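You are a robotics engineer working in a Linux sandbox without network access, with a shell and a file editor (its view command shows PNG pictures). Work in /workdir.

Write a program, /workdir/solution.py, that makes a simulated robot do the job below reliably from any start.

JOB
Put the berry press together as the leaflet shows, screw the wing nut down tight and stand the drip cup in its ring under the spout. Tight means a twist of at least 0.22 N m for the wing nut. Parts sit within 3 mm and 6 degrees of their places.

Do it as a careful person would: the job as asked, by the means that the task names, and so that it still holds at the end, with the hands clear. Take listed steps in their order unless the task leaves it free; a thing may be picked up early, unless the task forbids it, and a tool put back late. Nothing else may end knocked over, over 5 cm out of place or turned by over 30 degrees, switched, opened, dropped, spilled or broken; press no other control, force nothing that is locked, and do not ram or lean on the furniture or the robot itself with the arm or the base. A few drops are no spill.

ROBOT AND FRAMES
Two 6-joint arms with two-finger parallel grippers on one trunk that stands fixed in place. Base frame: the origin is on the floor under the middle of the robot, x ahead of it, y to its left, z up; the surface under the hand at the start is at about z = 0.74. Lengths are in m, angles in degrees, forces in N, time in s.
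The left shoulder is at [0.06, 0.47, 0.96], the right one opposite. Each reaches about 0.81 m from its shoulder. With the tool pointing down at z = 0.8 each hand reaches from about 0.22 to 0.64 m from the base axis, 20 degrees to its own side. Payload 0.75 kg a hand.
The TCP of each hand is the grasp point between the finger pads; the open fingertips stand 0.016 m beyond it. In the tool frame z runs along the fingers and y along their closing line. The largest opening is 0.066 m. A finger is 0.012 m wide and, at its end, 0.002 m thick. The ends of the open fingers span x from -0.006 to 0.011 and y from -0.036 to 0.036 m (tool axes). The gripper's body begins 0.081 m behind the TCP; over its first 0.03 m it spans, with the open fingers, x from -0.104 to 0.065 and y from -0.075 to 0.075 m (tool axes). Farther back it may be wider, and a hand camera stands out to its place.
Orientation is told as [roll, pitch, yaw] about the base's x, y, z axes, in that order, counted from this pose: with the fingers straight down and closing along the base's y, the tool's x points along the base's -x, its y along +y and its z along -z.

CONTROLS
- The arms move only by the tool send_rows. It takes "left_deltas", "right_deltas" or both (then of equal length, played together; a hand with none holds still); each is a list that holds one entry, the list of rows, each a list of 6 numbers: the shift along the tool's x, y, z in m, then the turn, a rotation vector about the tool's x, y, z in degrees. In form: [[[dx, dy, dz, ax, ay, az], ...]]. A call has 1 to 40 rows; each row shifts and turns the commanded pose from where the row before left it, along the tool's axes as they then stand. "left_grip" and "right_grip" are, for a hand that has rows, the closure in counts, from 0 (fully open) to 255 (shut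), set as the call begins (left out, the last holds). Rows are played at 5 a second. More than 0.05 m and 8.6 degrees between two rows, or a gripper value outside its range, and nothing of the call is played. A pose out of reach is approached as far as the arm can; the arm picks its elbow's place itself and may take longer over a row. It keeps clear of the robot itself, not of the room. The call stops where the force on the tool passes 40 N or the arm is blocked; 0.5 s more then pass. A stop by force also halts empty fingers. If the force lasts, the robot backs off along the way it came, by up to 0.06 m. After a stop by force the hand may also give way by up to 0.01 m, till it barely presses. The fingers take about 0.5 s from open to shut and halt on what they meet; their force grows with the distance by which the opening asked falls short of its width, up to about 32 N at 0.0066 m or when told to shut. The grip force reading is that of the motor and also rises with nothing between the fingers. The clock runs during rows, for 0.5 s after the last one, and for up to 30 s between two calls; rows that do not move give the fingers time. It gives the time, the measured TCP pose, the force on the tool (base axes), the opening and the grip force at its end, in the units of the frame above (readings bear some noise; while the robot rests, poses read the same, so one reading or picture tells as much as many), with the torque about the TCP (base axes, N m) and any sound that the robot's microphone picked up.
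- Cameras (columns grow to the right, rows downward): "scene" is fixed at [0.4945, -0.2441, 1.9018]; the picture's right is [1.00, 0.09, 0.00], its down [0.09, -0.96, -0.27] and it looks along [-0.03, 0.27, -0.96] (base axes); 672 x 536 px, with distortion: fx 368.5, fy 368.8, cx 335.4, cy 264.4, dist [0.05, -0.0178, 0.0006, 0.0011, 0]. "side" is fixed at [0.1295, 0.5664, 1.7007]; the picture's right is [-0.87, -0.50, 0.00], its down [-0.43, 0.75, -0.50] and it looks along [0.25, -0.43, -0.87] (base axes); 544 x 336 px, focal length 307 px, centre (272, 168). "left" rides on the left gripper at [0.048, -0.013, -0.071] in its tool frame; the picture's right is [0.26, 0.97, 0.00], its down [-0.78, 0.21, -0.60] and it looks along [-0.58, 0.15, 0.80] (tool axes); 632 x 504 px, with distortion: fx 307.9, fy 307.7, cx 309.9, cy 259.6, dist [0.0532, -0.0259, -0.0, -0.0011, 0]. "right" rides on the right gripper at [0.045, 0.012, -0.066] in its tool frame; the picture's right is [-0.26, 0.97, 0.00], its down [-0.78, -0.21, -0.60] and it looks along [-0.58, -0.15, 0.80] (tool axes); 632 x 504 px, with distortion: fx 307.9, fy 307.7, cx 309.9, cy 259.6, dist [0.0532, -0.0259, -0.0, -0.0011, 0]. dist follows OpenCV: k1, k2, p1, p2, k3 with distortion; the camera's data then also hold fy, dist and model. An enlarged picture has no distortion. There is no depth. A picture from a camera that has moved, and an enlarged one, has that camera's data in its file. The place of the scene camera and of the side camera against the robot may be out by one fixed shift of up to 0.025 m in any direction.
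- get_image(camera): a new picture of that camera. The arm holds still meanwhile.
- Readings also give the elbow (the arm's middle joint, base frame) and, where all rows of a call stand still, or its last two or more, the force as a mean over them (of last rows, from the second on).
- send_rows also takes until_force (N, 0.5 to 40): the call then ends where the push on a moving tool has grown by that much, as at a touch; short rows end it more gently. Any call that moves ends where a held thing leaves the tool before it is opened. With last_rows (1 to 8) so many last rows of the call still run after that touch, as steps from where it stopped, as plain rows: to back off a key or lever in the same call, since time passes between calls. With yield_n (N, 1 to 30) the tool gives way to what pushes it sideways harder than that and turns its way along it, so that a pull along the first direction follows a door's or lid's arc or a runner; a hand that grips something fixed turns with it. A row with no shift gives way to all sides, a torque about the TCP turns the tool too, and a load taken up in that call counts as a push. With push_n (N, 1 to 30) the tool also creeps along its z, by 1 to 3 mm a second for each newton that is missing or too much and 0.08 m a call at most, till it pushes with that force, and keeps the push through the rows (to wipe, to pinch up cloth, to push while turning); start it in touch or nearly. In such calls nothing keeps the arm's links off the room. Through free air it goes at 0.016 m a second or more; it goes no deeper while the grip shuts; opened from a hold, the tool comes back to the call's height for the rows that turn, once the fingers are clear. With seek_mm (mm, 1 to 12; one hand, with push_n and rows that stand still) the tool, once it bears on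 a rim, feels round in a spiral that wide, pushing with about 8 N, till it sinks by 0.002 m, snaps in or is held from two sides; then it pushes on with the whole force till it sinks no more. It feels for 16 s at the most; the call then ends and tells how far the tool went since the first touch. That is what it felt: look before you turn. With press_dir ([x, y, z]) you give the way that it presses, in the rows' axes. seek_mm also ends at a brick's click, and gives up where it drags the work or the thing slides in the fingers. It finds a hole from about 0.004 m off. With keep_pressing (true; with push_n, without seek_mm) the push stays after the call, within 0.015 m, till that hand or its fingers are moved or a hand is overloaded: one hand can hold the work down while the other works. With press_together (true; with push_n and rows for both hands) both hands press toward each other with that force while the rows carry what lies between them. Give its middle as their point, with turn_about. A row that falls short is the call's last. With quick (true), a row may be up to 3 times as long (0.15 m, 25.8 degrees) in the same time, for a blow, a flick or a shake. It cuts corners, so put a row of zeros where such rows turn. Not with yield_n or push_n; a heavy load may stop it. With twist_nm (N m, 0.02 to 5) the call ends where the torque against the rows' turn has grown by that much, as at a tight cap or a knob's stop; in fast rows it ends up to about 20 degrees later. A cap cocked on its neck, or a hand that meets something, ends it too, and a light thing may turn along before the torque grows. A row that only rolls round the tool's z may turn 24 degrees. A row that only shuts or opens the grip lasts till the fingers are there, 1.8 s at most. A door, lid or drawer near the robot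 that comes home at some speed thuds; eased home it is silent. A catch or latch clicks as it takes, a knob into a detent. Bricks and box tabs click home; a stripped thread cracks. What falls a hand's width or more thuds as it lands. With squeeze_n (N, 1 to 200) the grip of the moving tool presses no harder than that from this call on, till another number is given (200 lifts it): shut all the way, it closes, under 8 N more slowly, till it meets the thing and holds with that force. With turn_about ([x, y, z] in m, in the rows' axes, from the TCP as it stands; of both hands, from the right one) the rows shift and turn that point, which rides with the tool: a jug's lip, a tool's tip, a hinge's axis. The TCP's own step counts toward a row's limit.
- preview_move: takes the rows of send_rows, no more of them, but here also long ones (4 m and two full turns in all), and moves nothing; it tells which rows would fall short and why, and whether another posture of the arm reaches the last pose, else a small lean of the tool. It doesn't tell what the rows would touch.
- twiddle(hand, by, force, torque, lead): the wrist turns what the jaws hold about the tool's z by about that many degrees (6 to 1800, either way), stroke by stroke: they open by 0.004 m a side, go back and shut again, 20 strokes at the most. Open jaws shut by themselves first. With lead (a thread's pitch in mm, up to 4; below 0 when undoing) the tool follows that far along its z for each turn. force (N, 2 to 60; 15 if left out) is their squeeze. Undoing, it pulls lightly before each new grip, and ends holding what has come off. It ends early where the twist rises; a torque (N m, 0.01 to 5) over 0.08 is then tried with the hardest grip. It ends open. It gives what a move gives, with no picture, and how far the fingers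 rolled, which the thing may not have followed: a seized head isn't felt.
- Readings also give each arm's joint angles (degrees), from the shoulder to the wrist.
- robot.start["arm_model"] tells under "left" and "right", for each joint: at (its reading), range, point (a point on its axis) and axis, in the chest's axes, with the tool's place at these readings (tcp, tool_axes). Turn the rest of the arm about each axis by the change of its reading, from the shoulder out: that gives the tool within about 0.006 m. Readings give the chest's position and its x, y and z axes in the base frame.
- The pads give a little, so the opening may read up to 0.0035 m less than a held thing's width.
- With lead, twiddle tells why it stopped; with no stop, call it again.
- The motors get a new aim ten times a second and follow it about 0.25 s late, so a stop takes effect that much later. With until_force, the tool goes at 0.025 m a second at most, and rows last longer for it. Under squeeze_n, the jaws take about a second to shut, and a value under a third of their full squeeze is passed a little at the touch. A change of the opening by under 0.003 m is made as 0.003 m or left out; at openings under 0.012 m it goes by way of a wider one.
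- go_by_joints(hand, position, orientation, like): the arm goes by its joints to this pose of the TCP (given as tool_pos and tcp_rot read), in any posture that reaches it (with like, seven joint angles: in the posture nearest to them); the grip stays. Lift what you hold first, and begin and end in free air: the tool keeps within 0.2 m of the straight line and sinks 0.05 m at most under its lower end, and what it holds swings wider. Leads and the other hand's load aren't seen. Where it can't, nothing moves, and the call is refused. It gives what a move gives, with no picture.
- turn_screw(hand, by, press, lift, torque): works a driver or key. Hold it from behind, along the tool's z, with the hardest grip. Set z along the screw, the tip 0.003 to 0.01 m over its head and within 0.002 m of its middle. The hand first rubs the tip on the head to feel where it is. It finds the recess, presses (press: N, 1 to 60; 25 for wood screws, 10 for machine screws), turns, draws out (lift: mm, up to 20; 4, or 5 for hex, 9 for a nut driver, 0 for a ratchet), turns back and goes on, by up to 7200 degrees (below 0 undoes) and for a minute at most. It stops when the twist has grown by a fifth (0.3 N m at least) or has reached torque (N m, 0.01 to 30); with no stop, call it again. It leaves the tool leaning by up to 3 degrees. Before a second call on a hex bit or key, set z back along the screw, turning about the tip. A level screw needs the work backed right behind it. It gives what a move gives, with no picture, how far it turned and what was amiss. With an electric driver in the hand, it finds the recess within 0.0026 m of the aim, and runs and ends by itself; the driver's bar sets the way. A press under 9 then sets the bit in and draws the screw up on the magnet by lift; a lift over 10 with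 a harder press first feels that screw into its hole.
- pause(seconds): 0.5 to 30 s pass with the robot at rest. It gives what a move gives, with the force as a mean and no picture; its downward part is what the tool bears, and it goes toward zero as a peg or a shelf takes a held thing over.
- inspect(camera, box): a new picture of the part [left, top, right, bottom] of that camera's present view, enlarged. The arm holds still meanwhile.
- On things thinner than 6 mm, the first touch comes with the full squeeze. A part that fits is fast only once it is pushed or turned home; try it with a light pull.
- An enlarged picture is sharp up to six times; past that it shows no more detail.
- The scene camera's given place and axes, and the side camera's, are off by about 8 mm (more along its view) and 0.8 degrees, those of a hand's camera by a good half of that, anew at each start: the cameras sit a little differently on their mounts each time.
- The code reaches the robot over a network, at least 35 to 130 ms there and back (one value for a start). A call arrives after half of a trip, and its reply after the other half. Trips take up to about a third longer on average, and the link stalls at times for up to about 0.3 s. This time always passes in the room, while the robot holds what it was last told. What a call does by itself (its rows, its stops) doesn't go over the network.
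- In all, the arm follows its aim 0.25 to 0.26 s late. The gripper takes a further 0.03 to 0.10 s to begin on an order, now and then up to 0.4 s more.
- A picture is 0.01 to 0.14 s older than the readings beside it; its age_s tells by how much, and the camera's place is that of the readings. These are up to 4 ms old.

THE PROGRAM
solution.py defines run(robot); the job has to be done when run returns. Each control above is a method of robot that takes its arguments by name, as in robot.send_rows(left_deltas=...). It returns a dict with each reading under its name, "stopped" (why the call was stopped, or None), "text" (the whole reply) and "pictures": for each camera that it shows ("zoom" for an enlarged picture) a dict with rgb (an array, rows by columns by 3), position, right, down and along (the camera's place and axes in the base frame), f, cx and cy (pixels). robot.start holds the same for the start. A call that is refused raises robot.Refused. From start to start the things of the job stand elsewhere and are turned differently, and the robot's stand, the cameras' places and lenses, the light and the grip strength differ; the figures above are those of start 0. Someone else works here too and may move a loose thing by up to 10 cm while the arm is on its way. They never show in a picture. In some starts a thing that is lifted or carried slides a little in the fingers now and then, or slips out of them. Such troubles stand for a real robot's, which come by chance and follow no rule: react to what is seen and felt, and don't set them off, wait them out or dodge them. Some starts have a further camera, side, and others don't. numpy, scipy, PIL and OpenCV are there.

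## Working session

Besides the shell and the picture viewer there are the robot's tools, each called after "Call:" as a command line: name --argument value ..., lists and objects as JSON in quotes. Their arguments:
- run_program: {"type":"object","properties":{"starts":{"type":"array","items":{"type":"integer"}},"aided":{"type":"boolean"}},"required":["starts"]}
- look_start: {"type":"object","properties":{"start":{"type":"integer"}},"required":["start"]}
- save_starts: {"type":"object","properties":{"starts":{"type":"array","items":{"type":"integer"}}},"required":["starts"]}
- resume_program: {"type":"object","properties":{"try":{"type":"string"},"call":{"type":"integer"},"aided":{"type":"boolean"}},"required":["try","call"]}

Start 0 reads:
time_s: 0.0
left_tool_pos: [0.3043, 0.1795, 1.0697]
left_tcp_rot: [0.6, 0.6, -0.2]
left_contact_force: [-0.7, 0.6, -0.3]
left_wrist_torque: [0.01, 0.02, 0.02]
left_width: 0.0661
left_gripper_force: 0.0
left_joint angles: [49.9, 4.5, 0.0, 82.6, 0.1, 93.7, 49.7]
left_elbow: [0.113, 0.407, 1.254]
right_tool_pos: [0.3377, -0.1005, 1.0402]
right_tcp_rot: [-0.8, 0.6, 0.2]
right_contact_force: [-0.6, 0.8, -0.1]
right_wrist_torque: [0.02, 0.02, 0.02]
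right_width: 0.0661
right_gripper_force: 0.0
right_joint angles: [53.1, 21.8, 0.0, 63.7, 0.0, 95.5, 52.8]
right_elbow: [0.1599, -0.337, 1.2158]
chest position: [-0.0001, -0.0, 0.96]
chest axes: [[1.0, 0.0, 0.0], [0.0, 1.0, 0.0], [0.0, 0.0, 1.0]]
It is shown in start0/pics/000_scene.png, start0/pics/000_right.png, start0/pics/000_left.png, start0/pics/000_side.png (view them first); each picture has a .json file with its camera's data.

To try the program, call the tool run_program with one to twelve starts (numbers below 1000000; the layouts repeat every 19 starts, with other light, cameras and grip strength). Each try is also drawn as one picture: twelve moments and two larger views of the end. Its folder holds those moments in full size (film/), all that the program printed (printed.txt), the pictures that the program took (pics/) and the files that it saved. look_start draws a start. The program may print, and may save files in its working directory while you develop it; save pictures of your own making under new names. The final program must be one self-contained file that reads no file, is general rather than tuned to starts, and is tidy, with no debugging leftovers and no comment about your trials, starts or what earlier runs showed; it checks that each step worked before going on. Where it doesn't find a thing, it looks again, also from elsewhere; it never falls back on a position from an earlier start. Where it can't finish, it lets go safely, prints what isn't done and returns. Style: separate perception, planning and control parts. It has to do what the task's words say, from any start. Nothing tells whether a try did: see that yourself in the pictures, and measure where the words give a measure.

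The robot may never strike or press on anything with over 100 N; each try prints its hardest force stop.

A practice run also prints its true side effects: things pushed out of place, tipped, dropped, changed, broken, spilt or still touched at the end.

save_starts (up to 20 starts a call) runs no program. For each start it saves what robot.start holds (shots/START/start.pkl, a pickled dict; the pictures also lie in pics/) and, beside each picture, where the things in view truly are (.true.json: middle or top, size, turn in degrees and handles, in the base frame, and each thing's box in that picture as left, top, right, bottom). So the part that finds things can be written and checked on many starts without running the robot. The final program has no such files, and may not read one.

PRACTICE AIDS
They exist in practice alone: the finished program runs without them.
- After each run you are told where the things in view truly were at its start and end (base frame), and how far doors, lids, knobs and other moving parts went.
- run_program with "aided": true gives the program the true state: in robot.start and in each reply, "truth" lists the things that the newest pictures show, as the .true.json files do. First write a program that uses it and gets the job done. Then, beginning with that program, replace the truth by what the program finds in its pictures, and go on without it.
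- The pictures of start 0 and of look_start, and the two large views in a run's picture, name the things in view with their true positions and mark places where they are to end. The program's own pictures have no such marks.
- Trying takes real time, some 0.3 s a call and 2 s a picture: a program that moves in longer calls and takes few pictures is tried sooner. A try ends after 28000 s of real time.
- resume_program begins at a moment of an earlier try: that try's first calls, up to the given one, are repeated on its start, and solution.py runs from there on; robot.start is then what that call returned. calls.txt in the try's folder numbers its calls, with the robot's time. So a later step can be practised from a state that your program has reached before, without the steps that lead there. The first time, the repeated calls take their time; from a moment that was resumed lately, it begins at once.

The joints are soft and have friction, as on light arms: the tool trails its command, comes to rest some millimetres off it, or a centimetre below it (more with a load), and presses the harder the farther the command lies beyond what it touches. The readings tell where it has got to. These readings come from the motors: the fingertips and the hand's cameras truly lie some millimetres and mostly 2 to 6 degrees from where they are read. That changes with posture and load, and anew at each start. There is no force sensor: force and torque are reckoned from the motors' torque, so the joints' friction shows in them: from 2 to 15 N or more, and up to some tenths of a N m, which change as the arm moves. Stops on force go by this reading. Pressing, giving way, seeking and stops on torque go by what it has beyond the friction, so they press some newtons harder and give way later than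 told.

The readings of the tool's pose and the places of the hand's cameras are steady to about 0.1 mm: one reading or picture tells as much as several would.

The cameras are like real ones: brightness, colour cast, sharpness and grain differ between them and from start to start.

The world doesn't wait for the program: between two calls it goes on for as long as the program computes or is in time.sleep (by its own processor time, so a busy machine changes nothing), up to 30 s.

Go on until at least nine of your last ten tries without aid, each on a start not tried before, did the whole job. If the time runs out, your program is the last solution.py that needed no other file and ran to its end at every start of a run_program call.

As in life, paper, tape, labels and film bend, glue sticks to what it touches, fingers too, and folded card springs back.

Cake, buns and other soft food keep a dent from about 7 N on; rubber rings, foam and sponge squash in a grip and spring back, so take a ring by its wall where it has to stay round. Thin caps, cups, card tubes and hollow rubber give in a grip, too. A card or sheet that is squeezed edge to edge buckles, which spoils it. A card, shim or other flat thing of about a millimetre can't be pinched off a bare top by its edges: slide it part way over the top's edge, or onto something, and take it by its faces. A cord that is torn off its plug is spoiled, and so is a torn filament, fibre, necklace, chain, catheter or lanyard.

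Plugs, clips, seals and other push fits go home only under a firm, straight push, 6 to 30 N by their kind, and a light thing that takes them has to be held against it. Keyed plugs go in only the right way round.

```bash
cd /workdir; ls -laR . | head -50; cat start0/pics/*.json; nproc; free -g; python3 -V; pip list 2>/dev/null
```

```text
.:
total 16
drwxr-xr-x  4 agent agent 4096 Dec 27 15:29 .
drwxr-xr-x 22 root  root  4096 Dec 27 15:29 ..
drwxr-xr-x  2 agent agent 4096 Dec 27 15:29 pics
drwxr-xr-x  3 agent agent 4096 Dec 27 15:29 start0

./pics:
total 8
drwxr-xr-x 2 agent agent 4096 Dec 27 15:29 .
drwxr-xr-x 4 agent agent 4096 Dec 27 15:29 ..

./start0:
total 12
drwxr-xr-x 3 agent agent 4096 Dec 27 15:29 .
drwxr-xr-x 4 agent agent 4096 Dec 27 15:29 ..
drwxr-xr-x 2 agent agent 4096 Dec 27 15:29 pics

./start0/pics:
total 1604
drwxr-xr-x 2 agent agent   4096 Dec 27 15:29 .
drwxr-xr-x 3 agent agent   4096 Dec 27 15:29 ..
-rw-r--r-- 1 agent agent    273 Jan  1  1970 000_left.json
-rw-r--r-- 1 agent agent 424958 Jan  1  1970 000_left.png
-rw-r--r-- 1 agent agent    277 Jan  1  1970 000_right.json
-rw-r--r-- 1 agent agent 422182 Jan  1  1970 000_right.png
-rw-r--r-- 1 agent agent    271 Jan  1  1970 000_scene.json
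-rw-r--r-- 1 agent agent 479846 Jan  1  1970 000_scene.png
-rw-r--r-- 1 agent agent    198 Jan  1  1970 000_side.json
-rw-r--r-- 1 agent agent 278560 Jan  1  1970 000_side.png
{"position": [0.2567, 0.1667, 1.1413], "right": [-0.253, 0.9674, 0.0114], "down": [0.782, 0.1976, 0.5913], "along": [0.5697, 0.1585, -0.8065], "f": 307.9, "cx": 309.9, "cy": 259.6, "fy": 307.7, "dist": [0.0532, -0.0259, -0.0, -0.0011, 0], "model": "radial", "age_s": 0.038}{"position": [0.294, -0.0883, 1.1073], "right": [0.2526, 0.9674, -0.0162], "down": [0.7818, -0.1942, 0.5925], "along": [0.5701, -0.1623, -0.8054], "f": 307.9, "cx": 309.9, "cy": 259.6, "fy": 307.7, "dist": [0.0532, -0.0259, -0.0, -0.0011, 0], "model": "radial", "age_s": 0.032}{"position": [0.4945, -0.2441, 1.9018], "right": [0.9956, 0.0934, 0.0], "down": [0.09, -0.9594, -0.2674], "along": [-0.025, 0.2663, -0.9636], "f": 368.5, "cx": 335.4, "cy": 264.4, "fy": 368.8, "dist": [0.05, -0.0178, 0.0006, 0.0011, 0], "model": "radial", "age_s": 0.017}{"position": [0.1295, 0.5664, 1.7007], "right": [-0.8686, -0.4956, 0.0], "down": [-0.4297, 0.7531, -0.4982], "along": [0.2469, -0.4327, -0.867], "f": 306.6, "cx": 272.0, "cy": 168.0, "age_s": 0.019}2
               total        used        free      shared  buff/cache   available
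Mem:               3           0           3           0           0           3
Swap:              0           0           0
Python 3.13.15
```

View /workdir/start0/pics/000_scene.png

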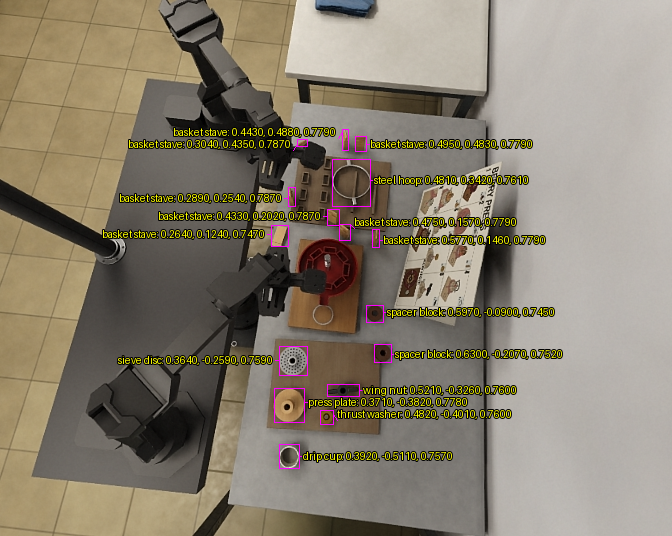

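View /workdir/start0/pics/000_right.png

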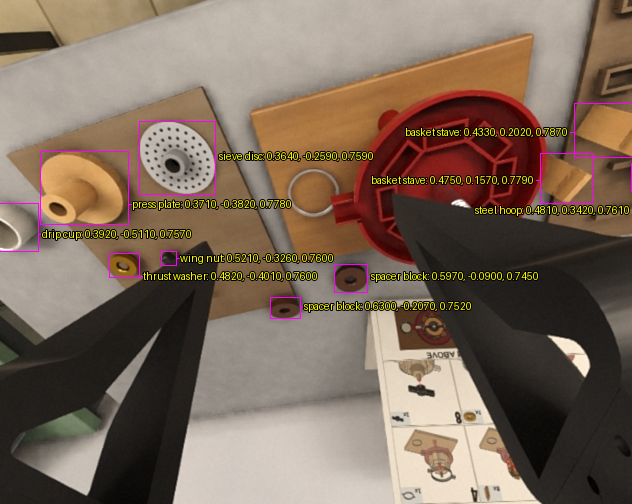

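View /workdir/start0/pics/000_left.png

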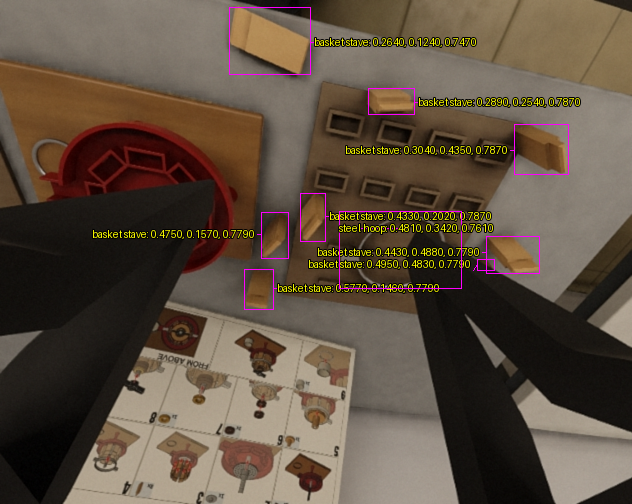

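View /workdir/start0/pics/000_side.png

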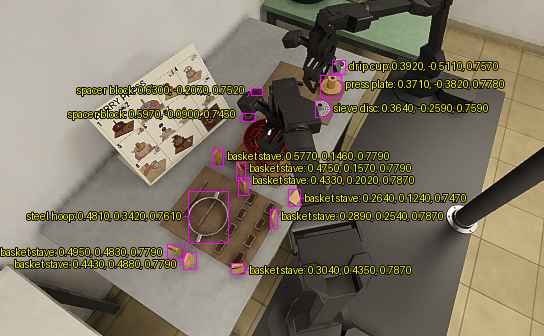

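Call:
save_starts --starts '[0,1,2,3,4,5,6,7,8,9,10,11,12,13,14,15,16,17,18]'

```text
shots/0: start.pkl, pics/000_scene.true.json, pics/000_right.true.json, pics/000_left.true.json, pics/000_side.true.json
shots/1: start.pkl, pics/000_scene.true.json, pics/000_right.true.json, pics/000_left.true.json, pics/000_side.true.json
shots/2: start.pkl, pics/000_scene.true.json, pics/000_right.true.json, pics/000_left.true.json, pics/000_side.true.json
shots/3: start.pkl, pics/000_scene.true.json, pics/000_right.true.json, pics/000_left.true.json, pics/000_side.true.json
shots/4: start.pkl, pics/000_scene.true.json, pics/000_right.true.json, pics/000_left.true.json, pics/000_side.true.json
shots/5: start.pkl, pics/000_scene.true.json, pics/000_right.true.json, pics/000_left.true.json, pics/000_side.true.json
shots/6: start.pkl, pics/000_scene.true.json, pics/000_right.true.json, pics/000_left.true.json, pics/000_side.true.json
shots/7: start.pkl, pics/000_scene.true.json, pics/000_right.true.json, pics/000_left.true.json, pics/000_side.true.json
shots/8: start.pkl, pics/000_scene.true.json, pics/000_right.true.json, pics/000_left.true.json, pics/000_side.true.json
shots/9: start.pkl, pics/000_scene.true.json, pics/000_right.true.json, pics/000_left.true.json, pics/000_side.true.json
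shots/10: start.pkl, pics/000_scene.true.json, pics/000_right.true.json, pics/000_left.true.json, pics/000_side.true.json
shots/11: start.pkl, pics/000_scene.true.json, pics/000_right.true.json, pics/000_left.true.json, pics/000_side.true.json
shots/12: start.pkl, pics/000_scene.true.json, pics/000_right.true.json, pics/000_left.true.json, pics/000_side.true.json
shots/13: start.pkl, pics/000_scene.true.json, pics/000_right.true.json, pics/000_left.true.json, pics/000_side.true.json
shots/14: start.pkl, pics/000_scene.true.json, pics/000_right.true.json, pics/000_left.true.json, pics/000_side.true.json
shots/15: start.pkl, pics/000_scene.true.json, pics/000_right.true.json, pics/000_left.true.json, pics/000_side.true.json
shots/16: start.pkl, pics/000_scene.true.json, pics/000_right.true.json, pics/000_left.true.json, pics/000_side.true.json
shots/17: start.pkl, pics/000_scene.true.json, pics/000_right.true.json, pics/000_left.true.json, pics/000_side.true.json
shots/18: start.pkl, pics/000_scene.true.json, pics/000_right.true.json, pics/000_left.true.json, pics/000_side.true.json
```

```bash
cd /workdir; ls -R shots | head -40; ls pics | head; python3 -c "
import numpy, scipy, cv2, PIL; print(numpy.__version__, scipy.__version__, cv2.__version__, PIL.__version__)"; python3 -c "import matplotlib"; python3 -c "import numba"; which gcc g++ cc
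```

```text
shots:
0
1
10
11
12
13
14
15
16
17
18
2
3
4
5
6
7
8
9

shots/0:
pics
start.pkl

shots/0/pics:
000_left.json
000_left.png
000_left.true.json
000_right.json
000_right.png
000_right.true.json
000_scene.json
000_scene.png
000_scene.true.json
000_side.json
000_side.png
000_side.true.json

shots/1:
2.3.5 1.16.1 4.12.0 12.3.0Traceback (most recent call last):
  File "<string>", line 1, in <module>
    import matplotlib
ModuleNotFoundError: No module named 'matplotlib'
Traceback (most recent call last):
  File "<string>", line 1, in <module>
    import numba
ModuleNotFoundError: No module named 'numba'
which: no gcc in (/usr/local/sbin:/usr/local/bin:/usr/sbin:/usr/bin:/sbin:/bin)
which: no g++ in (/usr/local/sbin:/usr/local/bin:/usr/sbin:/usr/bin:/sbin:/bin)
which: no cc in (/usr/local/sbin:/usr/local/bin:/usr/sbin:/usr/bin:/sbin:/bin)
```

```bash
cd /workdir; cat shots/0/pics/000_scene.true.json; echo; python3 -c "
import pickle
s=pickle.load(open('shots/0/start.pkl','rb'))
for k,v in s.items():
    if k=='pictures':
        for c,p in v.items(): print(c,{a:(b if a!='rgb' else b.shape) for a,b in p.items()})
    else: print(k,v)
"
```

```text
{"time_s": 0.0, "things": [{"name": "sieve disc", "centre": [0.364, -0.259, 0.759], "size": [0.084, 0.084, 0.022], "yaw": -87.0, "tilt": 0, "foot_top_z": [0.748, 0.77], "box": [279, 346, 307, 375]}, {"name": "basket stave", "centre": [0.495, 0.483, 0.779], "size": [0.014, 0.032, 0.078], "yaw": 95.0, "tilt": 0, "foot_top_z": [0.74, 0.818], "box": [355, 136, 366, 151]}, {"name": "basket stave", "centre": [0.304, 0.435, 0.787], "size": [0.014, 0.032, 0.078], "yaw": 130.0, "tilt": 0, "foot_top_z": [0.748, 0.826], "box": [297, 139, 307, 146]}, {"name": "basket stave", "centre": [0.443, 0.488, 0.779], "size": [0.014, 0.032, 0.078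], "yaw": -163.0, "tilt": 0, "foot_top_z": [0.74, 0.818], "box": [342, 129, 348, 150]}, {"name": "basket stave", "centre": [0.264, 0.124, 0.747], "size": [0.014, 0.032, 0.078], "yaw": -60.0, "tilt": 90, "foot_top_z": [0.74, 0.754], "box": [271, 225, 288, 246]}, {"name": "basket stave", "centre": [0.289, 0.254, 0.787], "size": [0.014, 0.032, 0.078], "yaw": -168.0, "tilt": 0, "foot_top_z": [0.748, 0.826], "box": [288, 187, 295, 206]}, {"name": "basket stave", "centre": [0.577, 0.146, 0.779], "size": [0.014, 0.032, 0.078], "yaw": -1.0, "tilt": 0, "foot_top_z": [0.74, 0.818], "box": [372, 229, 379, 247]}, {"name": "basket stave", "centre": [0.475, 0.157, 0.779], "size": [0.014, 0.032, 0.078], "yaw": 58.0, "tilt": 0, "foot_top_z": [0.74, 0.818], "box": [339, 224, 350, 240]}, {"name": "basket stave", "centre": [0.433, 0.202, 0.787], "size": [0.014, 0.032, 0.078], "yaw": 66.0, "tilt": 0, "foot_top_z": [0.748, 0.826], "box": [327, 209, 339, 225]}, {"name": "steel hoop", "centre": [0.481, 0.342, 0.761], "size": [0.176, 0.129, 0.014], "yaw": -77.0, "tilt": 4, "foot_top_z": [0.748, 0.774], "box": [332, 159, 370, 206]}, {"name": "press plate", "centre": [0.371, -0.382, 0.778], "size": [0.088, 0.088, 0.06], "yaw": -87.0, "tilt": 0, "foot_top_z": [0.748, 0.808], "box": [274, 388, 304, 422]}, {"name": "spacer block", "centre": [0.597, -0.09, 0.745], "size": [0.05, 0.05, 0.011], "yaw": 79.0, "tilt": 0, "foot_top_z": [0.74, 0.751], "box": [366, 305, 383, 322]}, {"name": "spacer block", "centre": [0.63, -0.207, 0.752], "size": [0.05, 0.05, 0.011], "yaw": -165.0, "tilt": 16, "foot_top_z": [0.739, 0.765], "box": [374, 344, 391, 362]}, {"name": "thrust washer", "centre": [0.482, -0.401, 0.76], "size": [0.036, 0.036, 0.008], "yaw": -87.0, "tilt": 0, "foot_top_z": [0.756, 0.764], "box": [320,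 410, 333, 424]}, {"name": "drip cup", "centre": [0.392, -0.511, 0.757], "size": [0.054, 0.053, 0.034], "yaw": -129.0, "tilt": 0, "foot_top_z": [0.74, 0.774], "box": [279, 444, 299, 468]}, {"name": "wing nut", "centre": [0.521, -0.326, 0.76], "size": [0.092, 0.032, 0.024], "yaw": -168.0, "tilt": 0, "foot_top_z": [0.748, 0.772], "box": [327, 384, 359, 396]}]}
stopped None
text time_s: 0.0
left_tool_pos: [0.3043, 0.1795, 1.0697]
left_tcp_rot: [0.6, 0.6, -0.2]
left_contact_force: [-0.7, 0.6, -0.3]
left_wrist_torque: [0.01, 0.02, 0.02]
left_width: 0.0661
left_gripper_force: 0.0
left_joint angles: [49.9, 4.5, 0.0, 82.6, 0.1, 93.7, 49.7]
left_elbow: [0.113, 0.407, 1.254]
right_tool_pos: [0.3377, -0.1005, 1.0402]
right_tcp_rot: [-0.8, 0.6, 0.2]
right_contact_force: [-0.6, 0.8, -0.1]
right_wrist_torque: [0.02, 0.02, 0.02]
right_width: 0.0661
right_gripper_force: 0.0
right_joint angles: [53.1, 21.8, 0.0, 63.7, 0.0, 95.5, 52.8]
right_elbow: [0.1599, -0.337, 1.2158]
chest position: [-0.0001, -0.0, 0.96]
chest axes: [[1.0, 0.0, 0.0], [0.0, 1.0, 0.0], [0.0, 0.0, 1.0]]
time_s 0.0
left_tool_pos [0.3043, 0.1795, 1.0697]
left_tcp_rot [0.6, 0.6, -0.2]
left_contact_force [-0.7, 0.6, -0.3]
left_wrist_torque [0.01, 0.02, 0.02]
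left_width 0.0661
left_gripper_force 0.0
left_joint angles [49.9, 4.5, 0.0, 82.6, 0.1, 93.7, 49.7]
left_elbow [0.113, 0.407, 1.254]
right_tool_pos [0.3377, -0.1005, 1.0402]
right_tcp_rot [-0.8, 0.6, 0.2]
right_contact_force [-0.6, 0.8, -0.1]
right_wrist_torque [0.02, 0.02, 0.02]
right_width 0.0661
right_gripper_force 0.0
right_joint angles [53.1, 21.8, 0.0, 63.7, 0.0, 95.5, 52.8]
right_elbow [0.1599, -0.337, 1.2158]
chest position [-0.0001, -0.0, 0.96]
chest axes [[1.0, 0.0, 0.0], [0.0, 1.0, 0.0], [0.0, 0.0, 1.0]]
scene {'position': array([ 0.4945, -0.2441,  1.9018]), 'right': array([0.9956, 0.0934, 0.    ]), 'down': array([ 0.09  , -0.9594, -0.2674]), 'along': array([-0.025 ,  0.2663, -0.9636]), 'f': 368.5, 'cx': 335.4, 'cy': 264.4, 'fy': 368.8, 'dist': array([ 0.05  , -0.0178,  0.0006,  0.0011,  0.    ]), 'model': 'radial', 'age_s': 0.017, 'rgb': (536, 672, 3)}
right {'position': array([ 0.294 , -0.0883,  1.1073]), 'right': array([ 0.2526,  0.9674, -0.0162]), 'down': array([ 0.7818, -0.1942,  0.5925]), 'along': array([ 0.5701, -0.1623, -0.8054]), 'f': 307.9, 'cx': 309.9, 'cy': 259.6, 'fy': 307.7, 'dist': array([ 0.0532, -0.0259, -0.    , -0.0011,  0.    ]), 'model': 'radial', 'age_s': 0.032, 'rgb': (504, 632, 3)}
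left {'position': array([0.2567, 0.1667, 1.1413]), 'right': array([-0.253 ,  0.9674,  0.0114]), 'down': array([0.782 , 0.1976, 0.5913]), 'along': array([ 0.5697,  0.1585, -0.8065]), 'f': 307.9, 'cx': 309.9, 'cy': 259.6, 'fy': 307.7, 'dist': array([ 0.0532, -0.0259, -0.    , -0.0011,  0.    ]), 'model': 'radial', 'age_s': 0.038, 'rgb': (504, 632, 3)}
side {'position': array([0.1295, 0.5664, 1.7007]), 'right': array([-0.8686, -0.4956,  0.    ]), 'down': array([-0.4297,  0.7531, -0.4982]), 'along': array([ 0.2469, -0.4327, -0.867 ]), 'f': 306.6, 'cx': 272.0, 'cy': 168.0, 'age_s': 0.019, 'rgb': (336, 544, 3)}
arm_model {'left': {'at': [49.89, 4.5, 0.0, 82.6, 0.11, 93.75, 49.69], 'range': [[-175.0, 175.0], [-104.0, 70.0], [0.0, 0.0], [2.0, 178.0], [-175.0, 175.0], [-105.0, 126.0], [-175.0, 175.0]], 'point': [[0.06, 0.47, -0.048], [0.06, 0.47, 0.0], [0.06, 0.47, 0.0], [0.1134, 0.4066, 0.2944], [0.2421, 0.2538, 0.3045], [0.3064, 0.1774, 0.3096], [0.3053, 0.1785, 0.2049]], 'axis': [[0.0, 0.0, -1.0], [0.7648, 0.6442, 0.0], [0.0, 0.0, 0.0], [0.7648, 0.6442, 0.0], [-0.6434, 0.7638, -0.0507], [0.7649, 0.6442, -0.002], [0.011, -0.0099, 0.9999]], 'slides': [False, False, False, False, False, False, False], 'tcp': [0.3043, 0.1794, 0.1099], 'tool_axes': [[-0.9999, 0.0028, 0.0102], [0.0029, 0.9999, 0.0099], [-0.0102, 0.0099, -0.9999]]}, 'right': {'at': [53.07, 21.79, 0.0, 63.75, 0.01, 95.45, 52.82], 'range': [[-175.0, 175.0], [-104.0, 70.0], [0.0, 0.0], [2.0, 178.0], [-175.0, 175.0], [-105.0, 126.0], [-175.0, 175.0]], 'point': [[0.06, -0.47, -0.0481], [0.06, -0.47, 0.0], [0.06, -0.47, 0.0], [0.1601, -0.3368, 0.2565], [0.2799, -0.1774, 0.272], [0.3398, -0.0977, 0.2798], [0.3387, -0.0991, 0.1751]], 'axis': [[0.0, 0.0, 1.0], [-0.7994, 0.6008, 0.0], [0.0, 0.0, 0.0], [-0.7994, 0.6008, 0.0], [0.599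, 0.797, 0.0778], [-0.7994, 0.6008, 0.0002], [-0.0105, -0.0138, -0.9999]], 'slides': [False, False, False, False, False, False, False], 'tcp': [0.3378, -0.1004, 0.0801], 'tool_axes': [[-0.9999, -0.0036, 0.0098], [-0.0037, 0.9999, -0.0137], [-0.0097, -0.0138, -0.9999]]}}
```

```bash
cd /workdir; mkdir -p dev; cat > dev/mont.py <<'E'
import pickle, numpy as np, cv2
ims=[]
for i in range(19):
    s=pickle.load(open(f'shots/{i}/start.pkl','rb'))
    p=s['pictures']['scene']
    im=p['rgb'][:,:,::-1].copy()
    print(i,im.shape,p['position'],p['f'],list(s['pictures']), s['left_tool_pos'], s['right_tool_pos'])
    im=cv2.resize(im,(672,536))
    cv2.putText(im,str(i),(10,30),0,1,(0,255,0),2)
    ims.append(im)
ims.append(ims[0]*0)
for k in range(5):
    a=ims[4*k:4*k+4]
    cv2.imwrite(f'dev/m{k}.png',np.vstack([np.hstack(a[:2]),np.hstack(a[2:])]))
E
python3 dev/mont.py
```

```text
0 (536, 672, 3) [ 0.4945 -0.2441  1.9018] 368.5 ['scene', 'right', 'left', 'side'] [0.3043, 0.1795, 1.0697] [0.3377, -0.1005, 1.0402]
1 (536, 672, 3) [ 0.1849 -0.1455  1.9173] 457.3 ['scene', 'right', 'left', 'side'] [0.2722, 0.098, 1.0854] [0.275, -0.0896, 1.0606]
2 (536, 672, 3) [ 0.1484 -0.1399  1.8447] 569.4 ['scene', 'right', 'left', 'side'] [0.4598, 0.3407, 0.9979] [0.2771, -0.0798, 1.0633]
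3 (536, 672, 3) [0.5215 0.0752 1.9209] 544.3 ['scene', 'right', 'left', 'side'] [0.3097, 0.1697, 1.0593] [0.342, -0.0842, 1.0179]
4 (536, 672, 3) [0.1451 0.3536 1.8576] 520.7 ['scene', 'right', 'left', 'side'] [0.3226, 0.1432, 1.0036] [0.3448, -0.0737, 1.0235]
5 (536, 672, 3) [ 0.2003 -0.1438  1.8513] 467.8 ['scene', 'right', 'left', 'side'] [0.4294, 0.383, 1.0271] [0.3498, -0.0363, 0.9671]
6 (536, 672, 3) [ 0.3141 -0.0592  1.9179] 443.1 ['scene', 'right', 'left', 'side'] [0.3135, 0.1638, 1.08] [0.347, -0.0636, 1.0297]
7 (536, 672, 3) [ 0.1489 -0.3312  1.8302] 476.7 ['scene', 'right', 'left', 'side'] [0.2764, 0.0835, 1.0842] [0.3602, -0.2114, 1.0345]
8 (536, 672, 3) [0.2671 0.1541 1.8926] 473.2 ['scene', 'right', 'left', 'side'] [0.2783, 0.0767, 1.049] [0.3044, -0.1795, 1.0943]
9 (536, 672, 3) [ 0.6371 -0.4467  1.8283] 539.0 ['scene', 'right', 'left', 'side'] [0.3323, 0.1168, 0.9906] [0.3449, -0.2359, 1.0494]
10 (536, 672, 3) [ 0.7297 -0.0904  1.8434] 611.2 ['scene', 'right', 'left', 'side'] [0.3308, 0.2548, 1.058] [0.3498, -0.0415, 0.9671]
11 (536, 672, 3) [ 0.1131 -0.1781  1.8603] 524.2 ['scene', 'right', 'left', 'side'] [0.3439, 0.0755, 0.9672] [0.4043, -0.2495, 1.0184]
12 (536, 672, 3) [ 0.2305 -0.1109  1.8317] 454.3 ['scene', 'right', 'left', 'side'] [0.4018, 0.3158, 1.0294] [0.2754, -0.0855, 1.0647]
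13 (536, 672, 3) [ 0.5006 -0.0986  1.9131] 384.0 ['scene', 'right', 'left', 'side'] [0.3588, 0.2133, 1.0395] [0.3457, -0.0674, 0.9671]
14 (536, 672, 3) [ 0.0624 -0.0794  1.8621] 495.2 ['scene', 'right', 'left', 'side'] [0.4342, 0.2742, 1.0094] [0.3482, -0.0575, 1.0301]
15 (536, 672, 3) [0.596  0.0483 1.8573] 537.1 ['scene', 'right', 'left', 'side'] [0.2721, 0.0969, 1.0658] [0.3639, -0.2032, 1.011]
16 (536, 672, 3) [0.6342 0.3567 1.869 ] 440.0 ['scene', 'right', 'left', 'side'] [0.2942, 0.4053, 1.0842] [0.3515, -0.0024, 0.9667]
17 (536, 672, 3) [ 0.5229 -0.0624  1.9062] 465.9 ['scene', 'right', 'left', 'side'] [0.2786, 0.0754, 1.0564] [0.3352, -0.249, 1.0512]
18 (536, 672, 3) [ 0.6452 -0.0338  1.9177] 557.3 ['scene', 'right', 'left', 'side'] [0.3273, 0.1326, 1.0455] [0.3302, -0.1247, 1.055]
```

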